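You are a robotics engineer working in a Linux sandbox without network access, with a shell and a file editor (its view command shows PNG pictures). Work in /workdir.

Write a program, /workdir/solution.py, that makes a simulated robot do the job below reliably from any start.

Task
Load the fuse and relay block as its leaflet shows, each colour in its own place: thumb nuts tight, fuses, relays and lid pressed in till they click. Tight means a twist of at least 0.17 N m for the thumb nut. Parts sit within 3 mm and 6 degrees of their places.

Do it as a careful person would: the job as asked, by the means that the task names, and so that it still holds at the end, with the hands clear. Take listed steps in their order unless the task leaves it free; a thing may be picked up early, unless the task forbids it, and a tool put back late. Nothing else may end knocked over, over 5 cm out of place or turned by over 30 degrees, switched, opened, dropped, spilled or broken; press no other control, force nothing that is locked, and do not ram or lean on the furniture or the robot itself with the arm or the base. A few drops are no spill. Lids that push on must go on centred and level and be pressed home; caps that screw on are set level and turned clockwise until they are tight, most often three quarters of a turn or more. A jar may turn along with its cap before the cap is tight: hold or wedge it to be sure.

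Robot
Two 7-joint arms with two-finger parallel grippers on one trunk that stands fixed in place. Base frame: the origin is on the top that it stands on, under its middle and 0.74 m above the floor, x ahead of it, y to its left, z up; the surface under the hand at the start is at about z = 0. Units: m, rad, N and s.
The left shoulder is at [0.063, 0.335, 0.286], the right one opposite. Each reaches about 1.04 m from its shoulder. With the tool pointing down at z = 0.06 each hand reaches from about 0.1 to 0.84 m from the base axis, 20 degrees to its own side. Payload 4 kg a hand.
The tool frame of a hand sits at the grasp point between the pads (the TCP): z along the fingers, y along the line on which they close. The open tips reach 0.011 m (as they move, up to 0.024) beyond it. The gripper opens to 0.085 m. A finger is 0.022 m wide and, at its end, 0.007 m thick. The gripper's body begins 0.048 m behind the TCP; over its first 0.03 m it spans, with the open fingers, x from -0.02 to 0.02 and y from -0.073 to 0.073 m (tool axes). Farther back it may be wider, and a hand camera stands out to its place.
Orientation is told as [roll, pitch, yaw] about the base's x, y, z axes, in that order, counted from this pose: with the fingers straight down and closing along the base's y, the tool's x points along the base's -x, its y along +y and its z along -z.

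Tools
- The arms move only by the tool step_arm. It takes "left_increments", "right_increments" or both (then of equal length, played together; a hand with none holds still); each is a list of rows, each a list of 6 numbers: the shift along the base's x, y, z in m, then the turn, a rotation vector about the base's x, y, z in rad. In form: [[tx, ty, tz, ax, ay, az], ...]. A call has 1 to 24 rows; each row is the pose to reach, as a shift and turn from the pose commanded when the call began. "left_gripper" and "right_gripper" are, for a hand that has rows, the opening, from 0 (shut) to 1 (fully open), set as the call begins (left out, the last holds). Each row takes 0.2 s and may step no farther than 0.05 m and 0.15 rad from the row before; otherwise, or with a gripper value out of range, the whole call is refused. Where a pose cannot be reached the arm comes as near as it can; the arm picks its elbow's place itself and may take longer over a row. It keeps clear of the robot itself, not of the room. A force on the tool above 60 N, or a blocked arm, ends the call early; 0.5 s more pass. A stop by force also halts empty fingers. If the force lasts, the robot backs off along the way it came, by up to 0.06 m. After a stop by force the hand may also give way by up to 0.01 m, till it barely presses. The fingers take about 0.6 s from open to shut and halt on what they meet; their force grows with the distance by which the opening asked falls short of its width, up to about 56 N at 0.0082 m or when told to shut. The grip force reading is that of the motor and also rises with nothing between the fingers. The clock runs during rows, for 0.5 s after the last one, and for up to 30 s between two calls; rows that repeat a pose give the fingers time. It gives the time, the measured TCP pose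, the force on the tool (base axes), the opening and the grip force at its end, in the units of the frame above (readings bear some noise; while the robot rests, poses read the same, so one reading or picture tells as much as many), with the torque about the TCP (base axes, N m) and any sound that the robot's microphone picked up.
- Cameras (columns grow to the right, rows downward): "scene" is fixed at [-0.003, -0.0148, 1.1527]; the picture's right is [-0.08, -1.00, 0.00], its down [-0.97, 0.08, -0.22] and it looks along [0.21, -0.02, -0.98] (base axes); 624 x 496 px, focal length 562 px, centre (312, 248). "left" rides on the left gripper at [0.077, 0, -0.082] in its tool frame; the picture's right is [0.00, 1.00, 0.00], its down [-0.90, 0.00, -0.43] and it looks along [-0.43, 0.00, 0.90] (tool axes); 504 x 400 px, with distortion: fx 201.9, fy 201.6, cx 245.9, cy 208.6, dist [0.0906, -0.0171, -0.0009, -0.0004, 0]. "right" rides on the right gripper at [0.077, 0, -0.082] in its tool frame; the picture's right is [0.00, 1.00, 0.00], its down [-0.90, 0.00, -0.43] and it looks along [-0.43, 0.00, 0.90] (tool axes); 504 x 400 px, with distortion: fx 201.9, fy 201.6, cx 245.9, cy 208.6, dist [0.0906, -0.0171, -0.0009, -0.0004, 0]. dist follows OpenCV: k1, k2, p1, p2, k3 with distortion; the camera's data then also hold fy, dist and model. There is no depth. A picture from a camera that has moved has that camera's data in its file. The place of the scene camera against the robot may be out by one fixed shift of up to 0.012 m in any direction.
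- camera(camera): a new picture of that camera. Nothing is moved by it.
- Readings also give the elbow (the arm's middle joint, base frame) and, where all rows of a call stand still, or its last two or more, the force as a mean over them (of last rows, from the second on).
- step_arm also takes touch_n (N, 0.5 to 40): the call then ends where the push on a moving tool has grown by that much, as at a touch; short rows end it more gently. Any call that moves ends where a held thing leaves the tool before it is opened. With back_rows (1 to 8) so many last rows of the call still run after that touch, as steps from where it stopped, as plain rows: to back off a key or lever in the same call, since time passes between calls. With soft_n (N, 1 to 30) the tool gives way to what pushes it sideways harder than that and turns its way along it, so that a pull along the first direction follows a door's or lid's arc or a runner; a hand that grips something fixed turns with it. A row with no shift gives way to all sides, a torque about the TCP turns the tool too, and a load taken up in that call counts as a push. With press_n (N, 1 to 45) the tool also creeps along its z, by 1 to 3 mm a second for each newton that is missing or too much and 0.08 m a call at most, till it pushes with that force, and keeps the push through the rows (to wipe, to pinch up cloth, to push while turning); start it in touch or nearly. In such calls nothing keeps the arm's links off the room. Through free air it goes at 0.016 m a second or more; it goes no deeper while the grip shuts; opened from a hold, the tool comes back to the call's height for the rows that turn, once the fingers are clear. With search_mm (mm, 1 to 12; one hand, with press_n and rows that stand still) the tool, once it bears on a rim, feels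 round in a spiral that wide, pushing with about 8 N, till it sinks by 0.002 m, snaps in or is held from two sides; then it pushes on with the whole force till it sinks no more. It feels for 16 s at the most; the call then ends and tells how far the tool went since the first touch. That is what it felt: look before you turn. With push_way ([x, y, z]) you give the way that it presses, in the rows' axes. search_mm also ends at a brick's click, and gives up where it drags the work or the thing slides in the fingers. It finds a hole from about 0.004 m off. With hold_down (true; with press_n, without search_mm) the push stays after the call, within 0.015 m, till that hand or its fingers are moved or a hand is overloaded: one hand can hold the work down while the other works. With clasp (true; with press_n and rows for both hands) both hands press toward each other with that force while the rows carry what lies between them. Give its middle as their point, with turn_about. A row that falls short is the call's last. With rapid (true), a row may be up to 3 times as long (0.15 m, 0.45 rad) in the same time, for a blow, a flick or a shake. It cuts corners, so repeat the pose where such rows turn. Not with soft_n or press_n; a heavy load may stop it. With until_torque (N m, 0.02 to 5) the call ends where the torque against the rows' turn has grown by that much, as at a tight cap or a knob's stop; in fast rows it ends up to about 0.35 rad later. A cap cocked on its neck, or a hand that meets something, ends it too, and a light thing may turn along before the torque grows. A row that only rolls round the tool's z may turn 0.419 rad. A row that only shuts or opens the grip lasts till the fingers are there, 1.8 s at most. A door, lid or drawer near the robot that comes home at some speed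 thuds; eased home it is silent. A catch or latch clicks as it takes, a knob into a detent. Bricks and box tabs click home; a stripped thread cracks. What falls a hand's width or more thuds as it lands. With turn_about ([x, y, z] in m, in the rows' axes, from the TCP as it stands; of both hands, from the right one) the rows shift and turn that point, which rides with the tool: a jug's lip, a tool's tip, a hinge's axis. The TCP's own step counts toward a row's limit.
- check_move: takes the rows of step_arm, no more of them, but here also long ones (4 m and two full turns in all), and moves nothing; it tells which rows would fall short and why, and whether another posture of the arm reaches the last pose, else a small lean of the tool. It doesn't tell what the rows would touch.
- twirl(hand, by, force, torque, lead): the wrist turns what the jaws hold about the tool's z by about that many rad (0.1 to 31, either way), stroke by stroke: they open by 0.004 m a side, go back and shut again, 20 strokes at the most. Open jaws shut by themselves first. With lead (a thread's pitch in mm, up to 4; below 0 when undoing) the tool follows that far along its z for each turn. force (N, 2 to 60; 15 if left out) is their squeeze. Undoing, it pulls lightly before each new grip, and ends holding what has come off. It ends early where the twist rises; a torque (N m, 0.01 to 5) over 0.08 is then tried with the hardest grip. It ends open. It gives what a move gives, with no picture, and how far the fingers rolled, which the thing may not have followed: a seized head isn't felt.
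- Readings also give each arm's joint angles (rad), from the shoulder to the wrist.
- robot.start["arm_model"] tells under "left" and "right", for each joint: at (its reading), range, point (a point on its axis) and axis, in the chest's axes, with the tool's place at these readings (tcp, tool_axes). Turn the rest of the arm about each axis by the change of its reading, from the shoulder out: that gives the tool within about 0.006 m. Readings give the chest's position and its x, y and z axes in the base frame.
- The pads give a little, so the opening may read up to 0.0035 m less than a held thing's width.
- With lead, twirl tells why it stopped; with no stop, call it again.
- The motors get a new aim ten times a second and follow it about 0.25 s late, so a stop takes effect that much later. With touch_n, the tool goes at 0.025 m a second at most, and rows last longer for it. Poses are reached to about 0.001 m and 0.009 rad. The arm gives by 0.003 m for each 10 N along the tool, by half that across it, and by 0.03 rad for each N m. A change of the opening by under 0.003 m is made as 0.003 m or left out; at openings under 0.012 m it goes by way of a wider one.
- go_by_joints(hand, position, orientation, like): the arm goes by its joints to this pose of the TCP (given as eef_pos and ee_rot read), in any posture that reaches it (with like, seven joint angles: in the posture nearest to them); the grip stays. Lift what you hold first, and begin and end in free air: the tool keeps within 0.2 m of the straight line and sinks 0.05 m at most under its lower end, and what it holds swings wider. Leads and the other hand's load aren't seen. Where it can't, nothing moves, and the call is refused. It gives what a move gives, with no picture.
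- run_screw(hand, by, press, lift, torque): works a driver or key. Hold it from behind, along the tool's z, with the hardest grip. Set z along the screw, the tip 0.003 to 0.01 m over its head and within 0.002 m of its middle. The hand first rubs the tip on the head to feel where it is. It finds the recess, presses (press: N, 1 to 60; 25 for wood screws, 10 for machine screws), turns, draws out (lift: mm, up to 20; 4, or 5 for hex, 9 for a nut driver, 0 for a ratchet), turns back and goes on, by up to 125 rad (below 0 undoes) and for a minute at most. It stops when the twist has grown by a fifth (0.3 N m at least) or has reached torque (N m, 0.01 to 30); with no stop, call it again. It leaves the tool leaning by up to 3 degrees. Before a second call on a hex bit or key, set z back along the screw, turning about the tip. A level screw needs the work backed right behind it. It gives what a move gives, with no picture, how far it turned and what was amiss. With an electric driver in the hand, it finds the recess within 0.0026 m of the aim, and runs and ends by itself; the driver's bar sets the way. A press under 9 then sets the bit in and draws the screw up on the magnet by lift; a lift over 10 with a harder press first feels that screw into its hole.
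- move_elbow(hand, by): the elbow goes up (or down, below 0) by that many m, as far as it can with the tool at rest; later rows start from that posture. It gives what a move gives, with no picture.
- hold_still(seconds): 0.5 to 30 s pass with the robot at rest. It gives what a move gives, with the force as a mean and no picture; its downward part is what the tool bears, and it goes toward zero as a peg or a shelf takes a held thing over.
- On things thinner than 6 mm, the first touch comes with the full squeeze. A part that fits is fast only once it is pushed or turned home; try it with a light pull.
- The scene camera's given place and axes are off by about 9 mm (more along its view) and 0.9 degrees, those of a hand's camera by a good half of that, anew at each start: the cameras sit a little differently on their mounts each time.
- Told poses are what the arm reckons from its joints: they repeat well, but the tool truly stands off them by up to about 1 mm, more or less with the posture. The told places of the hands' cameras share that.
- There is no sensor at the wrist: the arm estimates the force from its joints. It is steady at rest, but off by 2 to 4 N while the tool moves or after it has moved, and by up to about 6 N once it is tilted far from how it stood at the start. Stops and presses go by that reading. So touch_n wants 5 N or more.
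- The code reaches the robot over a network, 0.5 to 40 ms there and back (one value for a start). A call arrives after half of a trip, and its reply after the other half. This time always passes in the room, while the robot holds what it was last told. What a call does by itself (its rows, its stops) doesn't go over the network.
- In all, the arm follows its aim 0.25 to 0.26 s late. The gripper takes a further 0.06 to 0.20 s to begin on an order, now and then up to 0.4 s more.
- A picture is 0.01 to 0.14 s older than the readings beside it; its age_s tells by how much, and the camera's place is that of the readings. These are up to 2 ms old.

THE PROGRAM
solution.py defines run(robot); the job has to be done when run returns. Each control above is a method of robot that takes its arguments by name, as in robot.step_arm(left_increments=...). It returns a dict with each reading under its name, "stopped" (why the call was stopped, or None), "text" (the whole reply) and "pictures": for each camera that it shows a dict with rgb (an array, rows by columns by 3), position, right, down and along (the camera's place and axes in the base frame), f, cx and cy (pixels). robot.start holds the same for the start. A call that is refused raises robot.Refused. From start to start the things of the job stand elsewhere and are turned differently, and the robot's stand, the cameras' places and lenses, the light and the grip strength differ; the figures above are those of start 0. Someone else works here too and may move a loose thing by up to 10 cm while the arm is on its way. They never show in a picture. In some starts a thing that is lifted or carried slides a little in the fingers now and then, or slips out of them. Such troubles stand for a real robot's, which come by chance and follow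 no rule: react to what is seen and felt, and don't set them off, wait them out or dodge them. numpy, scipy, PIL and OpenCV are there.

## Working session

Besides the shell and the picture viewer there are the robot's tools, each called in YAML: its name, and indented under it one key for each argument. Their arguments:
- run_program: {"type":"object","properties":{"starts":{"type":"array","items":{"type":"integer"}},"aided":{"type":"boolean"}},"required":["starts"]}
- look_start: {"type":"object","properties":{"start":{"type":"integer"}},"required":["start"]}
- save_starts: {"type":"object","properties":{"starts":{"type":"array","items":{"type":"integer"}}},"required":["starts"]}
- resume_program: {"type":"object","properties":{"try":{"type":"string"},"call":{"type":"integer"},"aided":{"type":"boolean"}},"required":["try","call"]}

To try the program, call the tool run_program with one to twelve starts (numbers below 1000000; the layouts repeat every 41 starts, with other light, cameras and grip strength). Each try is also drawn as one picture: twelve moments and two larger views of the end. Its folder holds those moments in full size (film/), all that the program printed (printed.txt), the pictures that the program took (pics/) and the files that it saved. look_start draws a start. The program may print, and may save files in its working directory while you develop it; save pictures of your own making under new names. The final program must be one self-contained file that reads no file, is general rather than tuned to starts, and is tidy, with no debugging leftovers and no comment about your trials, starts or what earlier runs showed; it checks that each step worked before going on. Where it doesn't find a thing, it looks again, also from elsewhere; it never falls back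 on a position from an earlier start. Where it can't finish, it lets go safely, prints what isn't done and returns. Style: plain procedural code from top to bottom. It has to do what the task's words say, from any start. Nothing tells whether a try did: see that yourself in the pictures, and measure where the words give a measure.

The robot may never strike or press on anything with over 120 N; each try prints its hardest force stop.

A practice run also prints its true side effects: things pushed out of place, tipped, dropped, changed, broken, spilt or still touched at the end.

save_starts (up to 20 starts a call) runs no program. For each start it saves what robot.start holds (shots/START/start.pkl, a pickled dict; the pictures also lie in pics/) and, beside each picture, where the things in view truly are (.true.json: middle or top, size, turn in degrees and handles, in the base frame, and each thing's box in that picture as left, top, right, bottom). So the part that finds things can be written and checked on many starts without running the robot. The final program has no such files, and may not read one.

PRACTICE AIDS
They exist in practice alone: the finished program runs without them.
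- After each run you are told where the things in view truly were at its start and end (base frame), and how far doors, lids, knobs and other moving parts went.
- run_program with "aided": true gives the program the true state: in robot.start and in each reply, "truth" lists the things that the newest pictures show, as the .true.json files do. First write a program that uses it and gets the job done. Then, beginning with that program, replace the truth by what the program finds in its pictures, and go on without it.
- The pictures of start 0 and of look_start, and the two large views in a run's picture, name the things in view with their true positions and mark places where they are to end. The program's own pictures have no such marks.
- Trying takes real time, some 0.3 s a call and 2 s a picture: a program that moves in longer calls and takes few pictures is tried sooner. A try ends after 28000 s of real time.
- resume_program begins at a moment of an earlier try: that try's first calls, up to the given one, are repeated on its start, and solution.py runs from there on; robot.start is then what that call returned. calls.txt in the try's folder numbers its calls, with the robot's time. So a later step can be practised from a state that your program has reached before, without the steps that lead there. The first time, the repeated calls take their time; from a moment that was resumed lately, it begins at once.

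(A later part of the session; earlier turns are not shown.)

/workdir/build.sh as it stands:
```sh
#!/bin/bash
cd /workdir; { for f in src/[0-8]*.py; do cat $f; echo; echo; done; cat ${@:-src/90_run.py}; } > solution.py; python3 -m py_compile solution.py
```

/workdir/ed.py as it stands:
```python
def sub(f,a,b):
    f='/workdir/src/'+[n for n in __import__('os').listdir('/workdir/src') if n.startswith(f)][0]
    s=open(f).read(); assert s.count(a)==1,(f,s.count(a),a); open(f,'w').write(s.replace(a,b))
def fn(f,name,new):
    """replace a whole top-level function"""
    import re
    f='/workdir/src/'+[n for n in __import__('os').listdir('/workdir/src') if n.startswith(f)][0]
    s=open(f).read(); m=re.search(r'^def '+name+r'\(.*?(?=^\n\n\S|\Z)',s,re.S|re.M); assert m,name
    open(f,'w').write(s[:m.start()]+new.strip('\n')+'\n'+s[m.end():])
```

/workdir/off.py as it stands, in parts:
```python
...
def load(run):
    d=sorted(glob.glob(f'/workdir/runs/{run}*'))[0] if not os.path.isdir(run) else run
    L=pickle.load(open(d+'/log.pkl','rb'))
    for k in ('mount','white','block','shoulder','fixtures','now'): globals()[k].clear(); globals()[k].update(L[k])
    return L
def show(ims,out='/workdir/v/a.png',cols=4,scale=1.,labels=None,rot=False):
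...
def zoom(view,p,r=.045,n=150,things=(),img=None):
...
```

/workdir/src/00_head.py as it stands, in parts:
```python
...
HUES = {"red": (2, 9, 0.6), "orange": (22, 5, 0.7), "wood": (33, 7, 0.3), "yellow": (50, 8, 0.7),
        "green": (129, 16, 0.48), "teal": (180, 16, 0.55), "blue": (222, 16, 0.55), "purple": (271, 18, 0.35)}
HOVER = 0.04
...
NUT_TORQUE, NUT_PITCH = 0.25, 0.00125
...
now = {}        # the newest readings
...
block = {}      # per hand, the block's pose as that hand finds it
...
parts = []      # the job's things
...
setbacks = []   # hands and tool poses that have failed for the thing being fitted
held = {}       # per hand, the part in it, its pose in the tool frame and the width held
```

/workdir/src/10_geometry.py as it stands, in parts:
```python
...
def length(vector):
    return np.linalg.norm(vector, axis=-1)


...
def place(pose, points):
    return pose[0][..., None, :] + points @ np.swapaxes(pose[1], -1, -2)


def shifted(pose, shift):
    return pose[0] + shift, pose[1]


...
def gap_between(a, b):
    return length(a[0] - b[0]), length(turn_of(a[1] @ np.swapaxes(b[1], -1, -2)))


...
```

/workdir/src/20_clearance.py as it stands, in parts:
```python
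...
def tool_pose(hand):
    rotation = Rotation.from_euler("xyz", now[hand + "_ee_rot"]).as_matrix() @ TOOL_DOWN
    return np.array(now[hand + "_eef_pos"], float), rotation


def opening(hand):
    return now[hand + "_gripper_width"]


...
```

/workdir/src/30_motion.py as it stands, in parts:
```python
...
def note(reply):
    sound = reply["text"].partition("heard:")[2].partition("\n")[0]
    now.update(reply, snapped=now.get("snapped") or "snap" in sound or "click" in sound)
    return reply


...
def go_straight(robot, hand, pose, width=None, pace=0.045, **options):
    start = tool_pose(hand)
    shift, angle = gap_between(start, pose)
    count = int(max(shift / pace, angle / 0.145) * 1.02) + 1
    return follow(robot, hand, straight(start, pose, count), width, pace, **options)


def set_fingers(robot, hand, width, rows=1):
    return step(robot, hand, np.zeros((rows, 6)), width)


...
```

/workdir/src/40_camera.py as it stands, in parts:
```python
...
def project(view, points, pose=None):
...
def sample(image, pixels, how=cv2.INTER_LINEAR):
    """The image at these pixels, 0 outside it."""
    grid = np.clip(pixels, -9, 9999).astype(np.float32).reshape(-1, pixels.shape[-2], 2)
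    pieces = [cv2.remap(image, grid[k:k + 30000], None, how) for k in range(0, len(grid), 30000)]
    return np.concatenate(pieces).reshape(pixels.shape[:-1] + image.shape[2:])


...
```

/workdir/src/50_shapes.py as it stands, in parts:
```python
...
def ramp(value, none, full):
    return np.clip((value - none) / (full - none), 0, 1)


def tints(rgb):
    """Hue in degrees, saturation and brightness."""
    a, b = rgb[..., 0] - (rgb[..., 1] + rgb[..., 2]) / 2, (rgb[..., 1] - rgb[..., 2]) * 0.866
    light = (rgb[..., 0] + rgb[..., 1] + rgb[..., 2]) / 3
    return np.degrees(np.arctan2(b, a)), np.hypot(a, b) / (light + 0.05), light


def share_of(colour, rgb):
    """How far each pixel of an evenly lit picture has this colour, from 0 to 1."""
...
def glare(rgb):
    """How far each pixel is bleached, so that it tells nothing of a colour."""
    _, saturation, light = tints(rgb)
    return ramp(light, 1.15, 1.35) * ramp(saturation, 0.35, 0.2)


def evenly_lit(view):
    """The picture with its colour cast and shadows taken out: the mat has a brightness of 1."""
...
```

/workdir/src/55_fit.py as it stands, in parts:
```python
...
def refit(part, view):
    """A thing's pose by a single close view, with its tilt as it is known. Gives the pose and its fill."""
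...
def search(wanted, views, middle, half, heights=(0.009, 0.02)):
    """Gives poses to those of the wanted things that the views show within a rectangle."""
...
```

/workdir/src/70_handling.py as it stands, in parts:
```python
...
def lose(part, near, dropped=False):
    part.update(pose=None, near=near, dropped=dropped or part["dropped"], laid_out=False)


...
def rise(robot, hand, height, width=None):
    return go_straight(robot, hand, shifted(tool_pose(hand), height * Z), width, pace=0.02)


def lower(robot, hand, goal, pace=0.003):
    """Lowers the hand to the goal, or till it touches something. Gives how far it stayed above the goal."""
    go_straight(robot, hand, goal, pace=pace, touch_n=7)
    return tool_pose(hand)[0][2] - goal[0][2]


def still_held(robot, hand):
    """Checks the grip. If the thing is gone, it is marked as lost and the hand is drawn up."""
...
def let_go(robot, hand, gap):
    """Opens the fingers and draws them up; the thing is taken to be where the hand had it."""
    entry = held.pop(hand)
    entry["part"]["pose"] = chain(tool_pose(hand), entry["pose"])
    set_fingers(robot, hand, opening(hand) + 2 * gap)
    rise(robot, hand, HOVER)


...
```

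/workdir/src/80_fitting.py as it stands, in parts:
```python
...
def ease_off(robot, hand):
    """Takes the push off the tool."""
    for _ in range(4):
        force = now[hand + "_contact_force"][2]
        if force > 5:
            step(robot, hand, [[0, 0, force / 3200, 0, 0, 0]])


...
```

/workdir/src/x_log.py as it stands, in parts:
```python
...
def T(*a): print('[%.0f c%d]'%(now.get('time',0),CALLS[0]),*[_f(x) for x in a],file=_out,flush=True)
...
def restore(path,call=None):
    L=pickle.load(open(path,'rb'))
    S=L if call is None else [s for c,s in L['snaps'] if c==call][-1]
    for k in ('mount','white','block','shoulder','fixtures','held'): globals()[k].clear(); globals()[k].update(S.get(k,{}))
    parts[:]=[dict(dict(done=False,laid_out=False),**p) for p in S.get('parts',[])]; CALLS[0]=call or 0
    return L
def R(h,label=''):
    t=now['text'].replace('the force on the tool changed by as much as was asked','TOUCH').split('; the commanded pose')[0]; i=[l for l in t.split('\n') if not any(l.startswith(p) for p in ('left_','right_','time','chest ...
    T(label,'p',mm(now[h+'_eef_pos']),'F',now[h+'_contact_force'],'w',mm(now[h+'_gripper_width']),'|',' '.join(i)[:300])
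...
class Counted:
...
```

View /workdir/v/a.png

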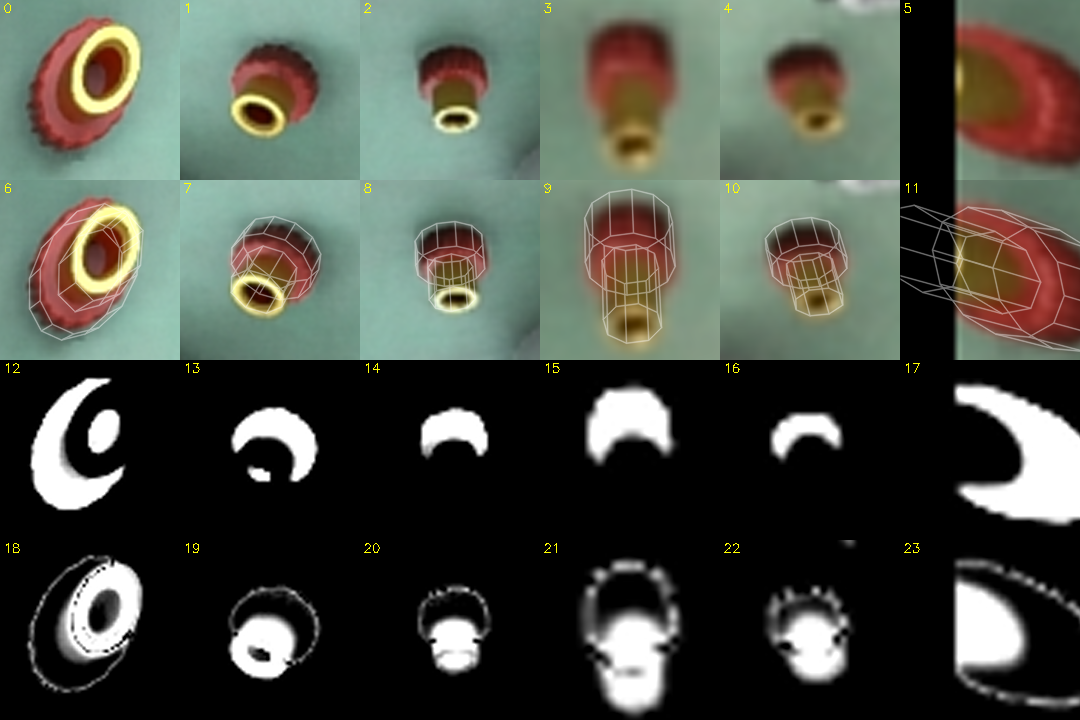

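```bash
cd /workdir; sed -n 170,179p runs/023_start15/calls.txt; cat > src/x_e11.py <<'EOF'
def run(robot):
    L=restore('/workdir/runs/023_start15/log.pkl',160); note(robot.start); robot=Counted(robot); hand='left'
    def nut(): return [(t['centre'],t['tilt'],t['yaw']) for t in now['truth'] if t['name']=='thumb nut']
    R(hand,'start'); T(nut(),now['text'][-900:])
    ease_off(robot,hand); R(hand,'eased'); T(nut())
    note(robot.twirl(hand=hand, by=12, force=15, torque=NUT_TORQUE, lead=1.25)); R(hand,'tw'); T(nut(),now['text'])
EOF
./build.sh src/90_run.py src/x_log.py src/x_e11.py;  echo "#### 18"; sed -n '/== green fuse .-51/,$p' runs/023_start18/trace.txt | cut -c1-200 | head -24
```

```text
170 267.7 s step_arm
171 267.8 s check_move
172 271.0 s step_arm
173 273.8 s step_arm
174 275.5 s step_arm
175 277.2 s step_arm
176 277.9 s step_arm
177 300.9 s twirl
178 302.3 s step_arm
179 303.4 s step_arm
#### 18
[1334 c608] == green fuse [-51.0, 73.0]
[1334 c608]   take left direct [216.9, 171.0, 4.5] up[1.0, 0.0, 0.0] v0.2 w29 gap8 tilt60
[1348 c615]     refit [0.2, -1.0, 0.0] 2.1deg fill -0.01 true-bel [-0.1, 1.0, 0.5] tilt 90 yaw -120.0
[1348 c615]   !lost green fuse [216.9, 171.0, 4.5] False
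[1348 c615]   !take failed
[1357 c624]   looked for green fuse [216.8, 170.9, 4.5] up[1.0, 0.0, 0.0] None true-bel [0.2, 0.1, 0.5] tilt 90 yaw -120.0
[1357 c624]   take left direct [216.8, 170.9, 4.5] up[1.0, 0.0, 0.0] v0.2 w29 gap8 tilt60
[1359 c627]     refit [0.4, -0.5, 0.0] 0.1deg fill -0.03 true-bel [-0.2, 0.6, 0.5] tilt 90 yaw -120.0
[1359 c627]   !lost green fuse [216.8, 170.9, 4.5] False
[1359 c627]   !take failed
[1368 c636]   looked for green fuse [216.9, 171.0, 4.5] up[1.0, 0.0, 0.0] None true-bel [0.1, 0.0, 0.5] tilt 90 yaw -120.0
[1368 c636]   take left direct [216.9, 171.0, 4.5] up[1.0, 0.0, 0.0] v0.2 w29 gap8 tilt60
[1374 c639]     refit [0.4, -0.8, 0.0] 0.4deg fill -0.00 true-bel [-0.3, 0.8, 0.5] tilt 90 yaw -120.0
[1374 c639]   !lost green fuse [216.9, 171.0, 4.5] False
[1374 c639]   !take failed
[1382 c648]   looked for green fuse [216.3, 171.1, 4.5] up[1.0, 0.0, 0.0] None true-bel [0.7, -0.1, 0.5] tilt 90 yaw -120.0
[1382 c648]   take left direct [216.3, 171.1, 4.5] up[1.0, 0.0, 0.0] v0.2 w29 gap8 tilt60
[1388 c651]     refit [1.1, -1.1, 0.0] 1.0deg fill -0.01 true-bel [-0.4, 1.0, 0.5] tilt 90 yaw -120.0
[1388 c651]   !lost green fuse [216.3, 171.1, 4.5] False
[1388 c651]   !take failed
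[1398 c660]   looked for green fuse [216.7, 171.1, 4.5] up[1.0, 0.0, 0.0] None true-bel [0.3, -0.1, 0.5] tilt 90 yaw -120.0
[1398 c660]   take left direct [216.7, 171.1, 4.5] up[1.0, 0.0, 0.0] v0.2 w29 gap8 tilt60
[1400 c663]     refit [0.4, -0.9, 0.0] 0.6deg fill 0.00 true-bel [-0.1, 0.9, 0.5] tilt 90 yaw -120.0
[1400 c663]   !lost green fuse [216.7, 171.1, 4.5] False
```

resume_program:
  try: "023_start15"
  call: 175
  aided: true

```text
start 15: the program ran to its end; ended at 325 s after 2 calls; force stops 0; side effects: none; picture: runs/024_start15/film.png
truly, at the start (base frame, m): main fuse middle [0.16, 0.396, 0.007], turned -27.0 degrees; maxi fuse middle [0.453, 0.049, 0.005], turned 88.0 degrees; maxi fuse middle [0.165, -0.041, 0.005], turned -118.0 degrees; maxi fuse middle [0.086, -0.152, 0.005], turned 18.0 degrees; maxi fuse middle [0.456, -0.011, 0.005], turned 7.0 degrees; maxi fuse middle [0.189, -0.273, 0.005], turned 105.0 degrees; maxi fuse middle [0.178, -0.192, 0.005], turned -51.0 degrees; maxi fuse middle [0.156, 0.248, 0.005], turned 85.0 degrees; plug-in relay middle [0.473, -0.306, 0.011], turned 118.0 degrees; plug-in relay middle [0.594, -0.137, 0.011], turned 87.0 degrees; plug-in relay middle [0.417, -0.285, 0.011], turned -95.0 degrees; plug-in relay middle [0.462, 0.176, 0.011], turned 80.0 degrees; plug-in relay middle [0.251, -0.325, 0.011], turned 170.0 degrees; plug-in relay middle [0.527, -0.142, 0.011], turned 130.0 degrees; thumb nut middle [0.455, 0.256, 0.013], turned -27.0 degrees; thumb nut middle [0.131, 0.565, 0.013], turned -97.0 degrees
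truly, at the end (base frame, m): main fuse middle [0.378, 0.211, 0.059], turned -90.0 degrees; maxi fuse middle [0.453, 0.049, 0.005], turned 88.0 degrees; maxi fuse middle [0.165, -0.041, 0.005], turned -118.0 degrees; maxi fuse middle [0.086, -0.152, 0.005], turned 18.0 degrees; maxi fuse middle [0.456, -0.011, 0.005], turned 7.0 degrees; maxi fuse middle [0.189, -0.273, 0.005], turned 105.0 degrees; maxi fuse middle [0.178, -0.192, 0.005], turned -51.0 degrees; maxi fuse middle [0.156, 0.248, 0.005], turned 85.0 degrees; plug-in relay middle [0.473, -0.306, 0.011], turned 118.0 degrees; plug-in relay middle [0.594, -0.137, 0.011], turned 87.0 degrees; plug-in relay middle [0.417, -0.285, 0.011], turned -95.0 degrees; plug-in relay middle [0.462, 0.176, 0.011], turned 80.0 degrees; plug-in relay middle [0.251, -0.325, 0.011], turned 170.0 degrees; plug-in relay middle [0.527, -0.142, 0.011], turned 130.0 degrees; thumb nut middle [0.377, 0.236, 0.072], turned -86.0 degrees; thumb nut middle [0.131, 0.565, 0.013], turned -97.0 degrees
```

```bash
cd /workdir; cat runs/024_start15/trace.txt | cut -c1-260; cat > t28.py <<'EOF'
exec(open('off.py').read())
L=load('runs/023_start18'); p=np.array([.217,.171,.0045])
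V=[v for v in L['views'] if 1340<v['time']<1360]
show([zoom(v,p,.035,200) for v in V]+[zoom(v,p,.035,200,img=(share_of('green',evenly_lit(v))*255).astype(np.uint8)) for v in V],cols=len(V))
v=V[0]; px=project(v,np.array([p+[0,0,.004]])); print(sample(evenly_lit(v),px), v['rgb'][int(px[0,1]),int(px[0,0])])
EOF
python3 t28.py
```

```text
[277 c160] start p [376.8, 237.4, 100.7] F [-0.1, 1.4, 6.2] w 24.3 | 
[277 c160] [([0.377, 0.236, 0.074], 0, -116.0), ([0.131, 0.565, 0.013], 0, -97.0)] time: 277.2
left_eef_pos: [0.3768, 0.2374, 0.1007]
left_ee_rot: [-0.002, 0.004, 3.136]
left_contact_force: [-0.1, 1.4, 6.2]
left_mean force: [-0.23, 1.39, 6.54]
left_wrist_torque: [0.16, 0.22, -0.14]
left_gripper_width: 0.0243
left_finger_force: 60.7
left_joint angles: [-0.19, 0.475, -0.627, 2.166, 0.473, 0.634, -0.766]
left_elbow: [0.2443, 0.3719, 0.6621]
right_eef_pos: [0.3457, -0.6236, 0.3312]
right_ee_rot: [-0.003, 0.0, 2.348]
right_contact_force: [0.3, -0.7, -1.3]
right_mean force: [0.28, -0.74, -1.27]
right_wrist_torque: [0.21, 0.03, -0.11]
right_gripper_width: 0.0255
right_finger_force: 0.1
right_joint angles: [-0.894, 0.244, -0.117, 1.499, 0.026, 1.398, -0.019]
right_elbow: [0.1191, -0.412, 0.6939]
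left joints allow a turn about the tool's z of: [4.712, -4.014]
chest position: [0.0, 0.0001, 0.2856]
chest axes: [[1.0, 0.0, 0.0], [0.0, 1.0, 0.0], [0.0, 0.0, 1.0]]
[278 c161] eased p [376.8, 237.4, 100.7] F [1.3, 0.6, 0.2] w 24.3 | 
[278 c161] [([0.377, 0.236, 0.074], 0, -116.0), ([0.131, 0.565, 0.013], 0, -97.0)]
[278 c162]       twirl 12.008 [376.7, 237.2, 100.6] None [-0.13, 0.33, -0.03]
[325 c162] tw p [376.7, 237.2, 100.6] F [1.1, 0.9, 1.1] w 35.7 | fingers rolled: 12.008 strokes: 5
[325 c162] [([0.377, 0.236, 0.072], 0, -86.0), ([0.131, 0.565, 0.013], 0, -97.0)] time: 325.1
left_eef_pos: [0.3767, 0.2372, 0.1006]
left_ee_rot: [-0.001, -0.012, 0.553]
left_contact_force: [1.1, 0.9, 1.1]
left_mean force: [1.0, 0.87, 1.11]
left_wrist_torque: [-0.13, 0.33, -0.03]
left_gripper_width: 0.0357
left_finger_force: 0.0
left_joint angles: [-0.407, 0.604, -0.974, 2.166, 0.768, 0.759, 1.506]
left_elbow: [0.272, 0.43, 0.6352]
right_eef_pos: [0.3457, -0.6236, 0.3312]
right_ee_rot: [-0.003, 0.0, 2.348]
right_contact_force: [0.4, -0.6, -1.2]
right_mean force: [0.32, -0.67, -1.23]
right_wrist_torque: [0.21, 0.05, -0.12]
right_gripper_width: 0.0255
right_finger_force: 0.0
right_joint angles: [-0.894, 0.244, -0.117, 1.499, 0.026, 1.4, -0.019]
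right_elbow: [0.1191, -0.412, 0.6939]
chest position: [0.0, 0.0001, 0.2856]
chest axes: [[1.0, 0.0, 0.0], [0.0, 1.0, 0.0], [0.0, 0.0, 1.0]]
fingers rolled: 12.008
strokes: 5
[[1.46 1.64 1.44]] [195 223 203]
```

View /workdir/v/a.png

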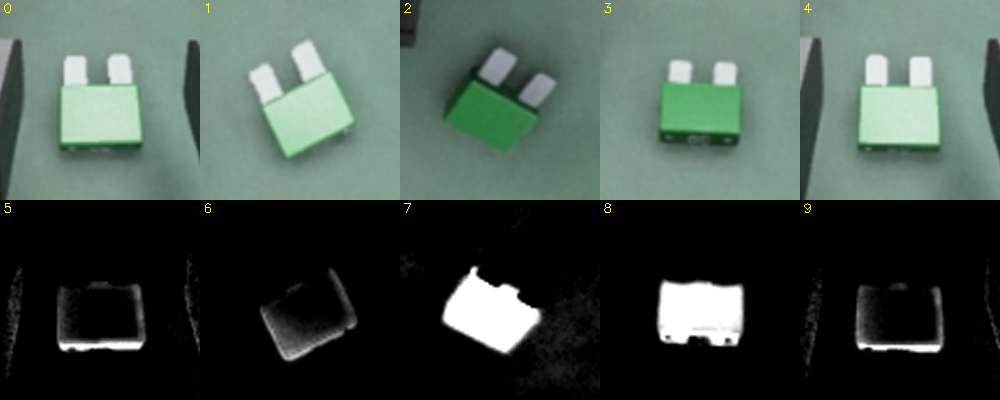

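```bash
cd /workdir
cat > /tmp/e4.py <<'EOF'
import sys,re; sys.path.insert(0,'/workdir')
from ed import sub, fn
fn('80','tighten','''
def tighten(robot, hand, height):
    """Runs the held thumb nut down its stud till the twist has twice risen to the torque asked. Each
    round begins at this height, which keeps the fingertips off the main fuse. Tells whether it is tight."""
    start, wide = tool_pose(hand)[0] * [1, 1, 0] + height * Z, held[hand]["width"] + 0.012
    stops = misses = 0
    for _ in range(12):
        note(robot.twirl(hand=hand, by=12, force=15, torque=NUT_TORQUE, lead=NUT_PITCH_MM))
        stops = stops + 1 if "rose to the torque" in (now["stopped"] or "") else 0
        misses = misses + 1 if opening(hand) < 0.012 else 0
        if stops == 2 or misses == 2:
            break
        if misses:
            set_fingers(robot, hand, wide)
        lower(robot, hand, (start, tool_pose(hand)[1]))
    return stops == 2
''')
sub('00','NUT_TORQUE, NUT_PITCH = 0.25, 0.00125','NUT_TORQUE, NUT_PITCH_MM = 0.25, 1.25')
sub('00','"thumb nut": 0.003, "main fuse"','"thumb nut": -0.001, "main fuse"')
fn('70','still_there','''
def still_there(part, view):
    """Checks a thing's pose in a close view, and improves it. A poor view doesn't count against a
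    thing that has been looked for once and found in the same place."""
    pose, fill = refit(part, view)
    shift, angle = gap_between(pose, part["pose"])
    doubted = part.pop("doubted", None)
    if fill > 0.04 and shift < 0.006 and angle < 0.25:
        part["pose"] = pose
    elif doubted is None or length(doubted - part["pose"][0]) > 0.005:
        part["doubted"] = part["pose"][0]
        lose(part, part["pose"][0])
    return part["pose"] is not None
''')
sub('70','''    rise(robot, hand, HOVER)
    if still_held(robot, hand):
        setbacks.pop()
    return hand in held
''','''    if go_straight(robot, hand, shifted(tool_pose(hand), 0.012 * Z), pace=0.004, touch_n=25) and still_held(robot, hand):
        let_go(robot, hand, plan["gap"])
        lose(part, part["pose"][0], dropped=True)
    if hand in held:
        rise(robot, hand, HOVER - 0.012)
        if still_held(robot, hand):
            setbacks.pop()
    return hand in held
''')
sub('50','''    if colour in HUES:
        middle, spread, full = HUES[colour]
        off = np.abs((hue - middle + 180) % 360 - 180)
        return ramp(off, 2 * spread, spread) * ramp(saturation * np.maximum(light, 1), 0.2 if colour == "green" else 0.1, full)
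''','''    if colour in HUES:
        return of_hue(colour, hue) * ramp(saturation * np.maximum(light, 1), 0.2 if colour == "green" else 0.1, HUES[colour][2])
''')
sub('50','''def share_of(''','''def of_hue(colour, hue):
    middle, spread, _ = HUES[colour]
    return ramp(np.abs((hue - middle + 180) % 360 - 180), 2 * spread, spread)


def share_of(''')
sub('55','''            maps[0] *= 1 - 0.8 * glare(rgb) * (maps[0] < 0)
        if part["kind"] == "fuse":
''','''            hue, saturation, _ = tints(rgb)
            pale = 0.4 * of_hue(part["colour"], hue) * ramp(saturation, 0.04, 0.09) - 0.1
            maps[0] += glare(rgb) * np.maximum(pale * plain - maps[0], 0)
        if part["kind"] == "thumb nut":
            maps[0] *= 1 - shares[1] * (maps[0] < 0)
        if part["kind"] == "fuse":
''')
sub('55','if size < 0.1 and fits[0][1][2] > 0.1:','if size < 0.1 and fits[0][1][2] > (0 if part.get("dropped") else 0.1):')
EOF
python3 /tmp/e4.py; cat > t29.py <<'EOF'
exec(open('off.py').read())
def look(run,t0,t1,kind='thumb nut',near=None):
    L=load(run); V=[v for v in L['views'] if t0<v['time']<=t1]; parts[:]=V[0]['state']['parts']
    part=[p for p in parts if p['kind']==kind and not p['pose']][0]; t=time.time()
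    global fit_thing; f=fit_thing
    def g(p,views,pos,*a):
        r=f(p,views,pos,*a); print('    spot',(pos*1e3).round(),r[0] and ((r[0][0]*1e3).round(1),r[0][1][2]),'%.0f %.2f'%(r[1]*1e6,r[2])); return r
    fit_thing=g
    search([part],V,block['left'][0]+.025*X,(.39,.59),(0.009, 0.02, 0.03, 0.054)); fit_thing=f
    print(run,len(V),part['pose'] and ((part['pose'][0]*1e3).round(1),part['pose'][1][2]),round(time.time()-t))
look('runs/023_start9',596,684); look('runs/023_start9',684,762)
look('runs/023_start6',552,629); look('runs/023_start6',1011,1100)
L=load('runs/023_start18')
for v in [v for v in L['views'] if 1340<v['time']<1400 and v['tag']=='take']:
    parts[:]=v['state']['parts']; p=[p for p in parts if p['pose'] and length(p['pose'][0]-[.217,.171,.005])<.005][0]; r=refit(p,v); print((r[0][0]*1e3).round(1),np.degrees(gap_between(r[0],p['pose'])[1]).round(1),r[1])
EOF
python3 t29.py
```

```text
    spot [172.  73.  30.] (array([167.2,  78.5,  12.5]), array([ 0.,  0., -1.])) 403 0.54
    spot [ 331. -287.   30.] (array([ 325.4, -286.6,   12.2]), array([0., 1., 0.])) 303 0.42
    spot [ 337. -278.   54.] (array([ 327.8, -287.9,   12.2]), array([0., 1., 0.])) 200 0.42
    spot [169. 274.   9.] (array([167.5, 276.6,  12.5]), array([0., 0., 1.])) -23 -0.02
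    spot [187.  70.  54.] (array([168. ,  78.8,  12.8]), array([ 0.  , -0.02, -1.  ])) 328 0.56
    spot [352. 250.  54.] (array([339.1, 245.9,  57. ]), array([0., 0., 1.])) -249 -0.25
    spot [187. 271.  54.] (array([167.9, 276.1,  12.5]), array([0., 0., 1.])) -3 -0.00
    spot [178. 271.  30.] (array([167.4, 276.6,  12.5]), array([0., 0., 1.])) -18 -0.02
runs/023_start9 15 None 5
    spot [172.  76.  30.] (array([169. ,  78.5,  12.5]), array([ 0.,  0., -1.])) 412 0.58
    spot [ 307. -284.   54.] (array([ 318.8, -290.7,   13.2]), array([ 0.04,  0.04, -1.  ])) 216 0.44
    spot [ 313. -287.   30.] (array([ 318.5, -290.1,   12.5]), array([ 0.,  0., -1.])) 376 0.47
    spot [169. 277.   9.] (array([161.9, 279.7,  12.5]), array([ 0.,  0., -1.])) 277 0.28
    spot [169.  70.  54.] (array([169.7,  79. ,  12.5]), array([ 0.,  0., -1.])) 325 0.61
    spot [178. 265.  30.] (array([166.5, 276.8,  12.5]), array([0., 0., 1.])) -1 -0.00
    spot [190.  88.  54.] (array([171.7,  78.4,  15.3]), array([ 0.18, -0.18, -0.97])) 356 0.66
    spot [ 364. -290.   54.] (array([ 342.5, -296. ,   12.5]), array([0., 0., 1.])) -416 -0.63
    spot [ 340. -290.   30.] (array([ 318.7, -290.5,   12.7]), array([-0.  ,  0.01, -1.  ])) 371 0.46
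runs/023_start9 15 None 6
    spot [ 197. -206.   20.] (array([ 190.7, -209.3,   12.5]), array([ 0.,  0., -1.])) 451 0.49
    spot [470.  25.  54.] (array([446.3,  16.3,  13.1]), array([-0.03,  0.03, -1.  ])) 277 0.65
    spot [ 212. -191.   54.] (array([ 196.2, -206. ,   12.5]), array([0., 0., 1.])) 314 0.45
    spot [455.  22.  30.] (array([445.9,  16.9,  12.5]), array([ 0.,  0., -1.])) 444 0.58
    spot [335. 217.   9.] (array([336.7, 220.7,  12.5]), array([ 0.,  0., -1.])) 448 0.45
    spot [413.  13.  54.] (array([441.8,  16.7,  15.5]), array([ 0.15,  0.25, -0.96])) 222 0.51
    spot [326. 208.  30.] (array([333.6, 219.9,  12.2]), array([0., 1., 0.])) 163 0.23
    spot [428.  13.  30.] (array([445.7,  16.7,  13.2]), array([ 0.05, -0.03, -1.  ])) 416 0.52
    spot [359.  88.  54.] (array([378. ,  82.1,  57. ]), array([0., 0., 1.])) -21 -0.02
runs/023_start6 16 (array([336.7, 220.7,  12.5]), array([ 0.,  0., -1.])) 7
    spot [ 197. -203.   20.] (array([ 192.1, -210.9,   12.5]), array([ 0.,  0., -1.])) 528 0.55
    spot [467.  25.  54.] (array([452.6,  18.7,  15.5]), array([ 0.  , -0.95, -0.31])) 274 0.57
    spot [ 206. -188.   54.] (array([ 197.5, -202.8,   15.5]), array([ 0.  , -0.95, -0.31])) 358 0.56
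    spot [452.  22.  30.] (array([445.1,  17.6,  12.5]), array([ 0.,  0., -1.])) 404 0.55
    spot [335. 217.   9.] (array([336.9, 220.8,  12.5]), array([ 0.,  0., -1.])) 449 0.45
    spot [413.  22.  54.] (array([446.2,  18. ,  11.5]), array([-0.12,  0.93,  0.34])) 273 0.66
    spot [332. 208.  30.] (array([333.5, 219.6,  12.2]), array([0., 1., 0.])) 167 0.23
    spot [329. 196.  54.] (array([336.3, 217.6,  12.5]), array([0., 0., 1.])) 75 0.13
    spot [425.  19.  30.] (array([440.3,  18.6,  11.1]), array([0.  , 0.95, 0.32])) 293 0.45
runs/023_start6 15 (array([336.9, 220.8,  12.5]), array([ 0.,  0., -1.])) 7
[217.2 169.9   4.5] 2.3 0.5018879953334098
[217.2 170.2   4.5] 0.1 0.48699208720915976
[217.3 170.1   4.5] 0.4 0.5049911824607496
[217.4 169.9   4.5] 1.0 0.498081103100428
[217.  170.    4.5] 0.5 0.5065257524287686
```

```bash
cd /workdir && ls src && wc -l src/*.py && cat build.sh
```

```text
00_head.py
10_geometry.py
20_clearance.py
30_motion.py
40_camera.py
45_block.py
50_shapes.py
55_fit.py
60_leaflet.py
65_grips.py
70_handling.py
80_fitting.py
90_run.py
x_base.py
x_e10.py
x_e11.py
x_e2.py
x_e3.py
x_e4.py
x_e5.py
x_e6.py
x_e7.py
x_e8.py
x_e9.py
x_h.py
x_log.py
x_run.py
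   110 src/00_head.py
    81 src/10_geometry.py
   111 src/20_clearance.py
   191 src/30_motion.py
   144 src/40_camera.py
   153 src/45_block.py
    94 src/50_shapes.py
   232 src/55_fit.py
    72 src/60_leaflet.py
   196 src/65_grips.py
   194 src/70_handling.py
   165 src/80_fitting.py
    90 src/90_run.py
    37 src/x_base.py
    16 src/x_e10.py
     6 src/x_e11.py
    35 src/x_e2.py
    23 src/x_e3.py
    19 src/x_e4.py
    50 src/x_e5.py
    18 src/x_e6.py
    45 src/x_e7.py
    15 src/x_e8.py
    15 src/x_e9.py
    41 src/x_h.py
    84 src/x_log.py
     6 src/x_run.py
  2243 total
#!/bin/bash
cd /workdir; { for f in src/[0-8]*.py; do cat $f; echo; echo; done; cat ${@:-src/90_run.py}; } > solution.py; python3 -m py_compile solution.py
```

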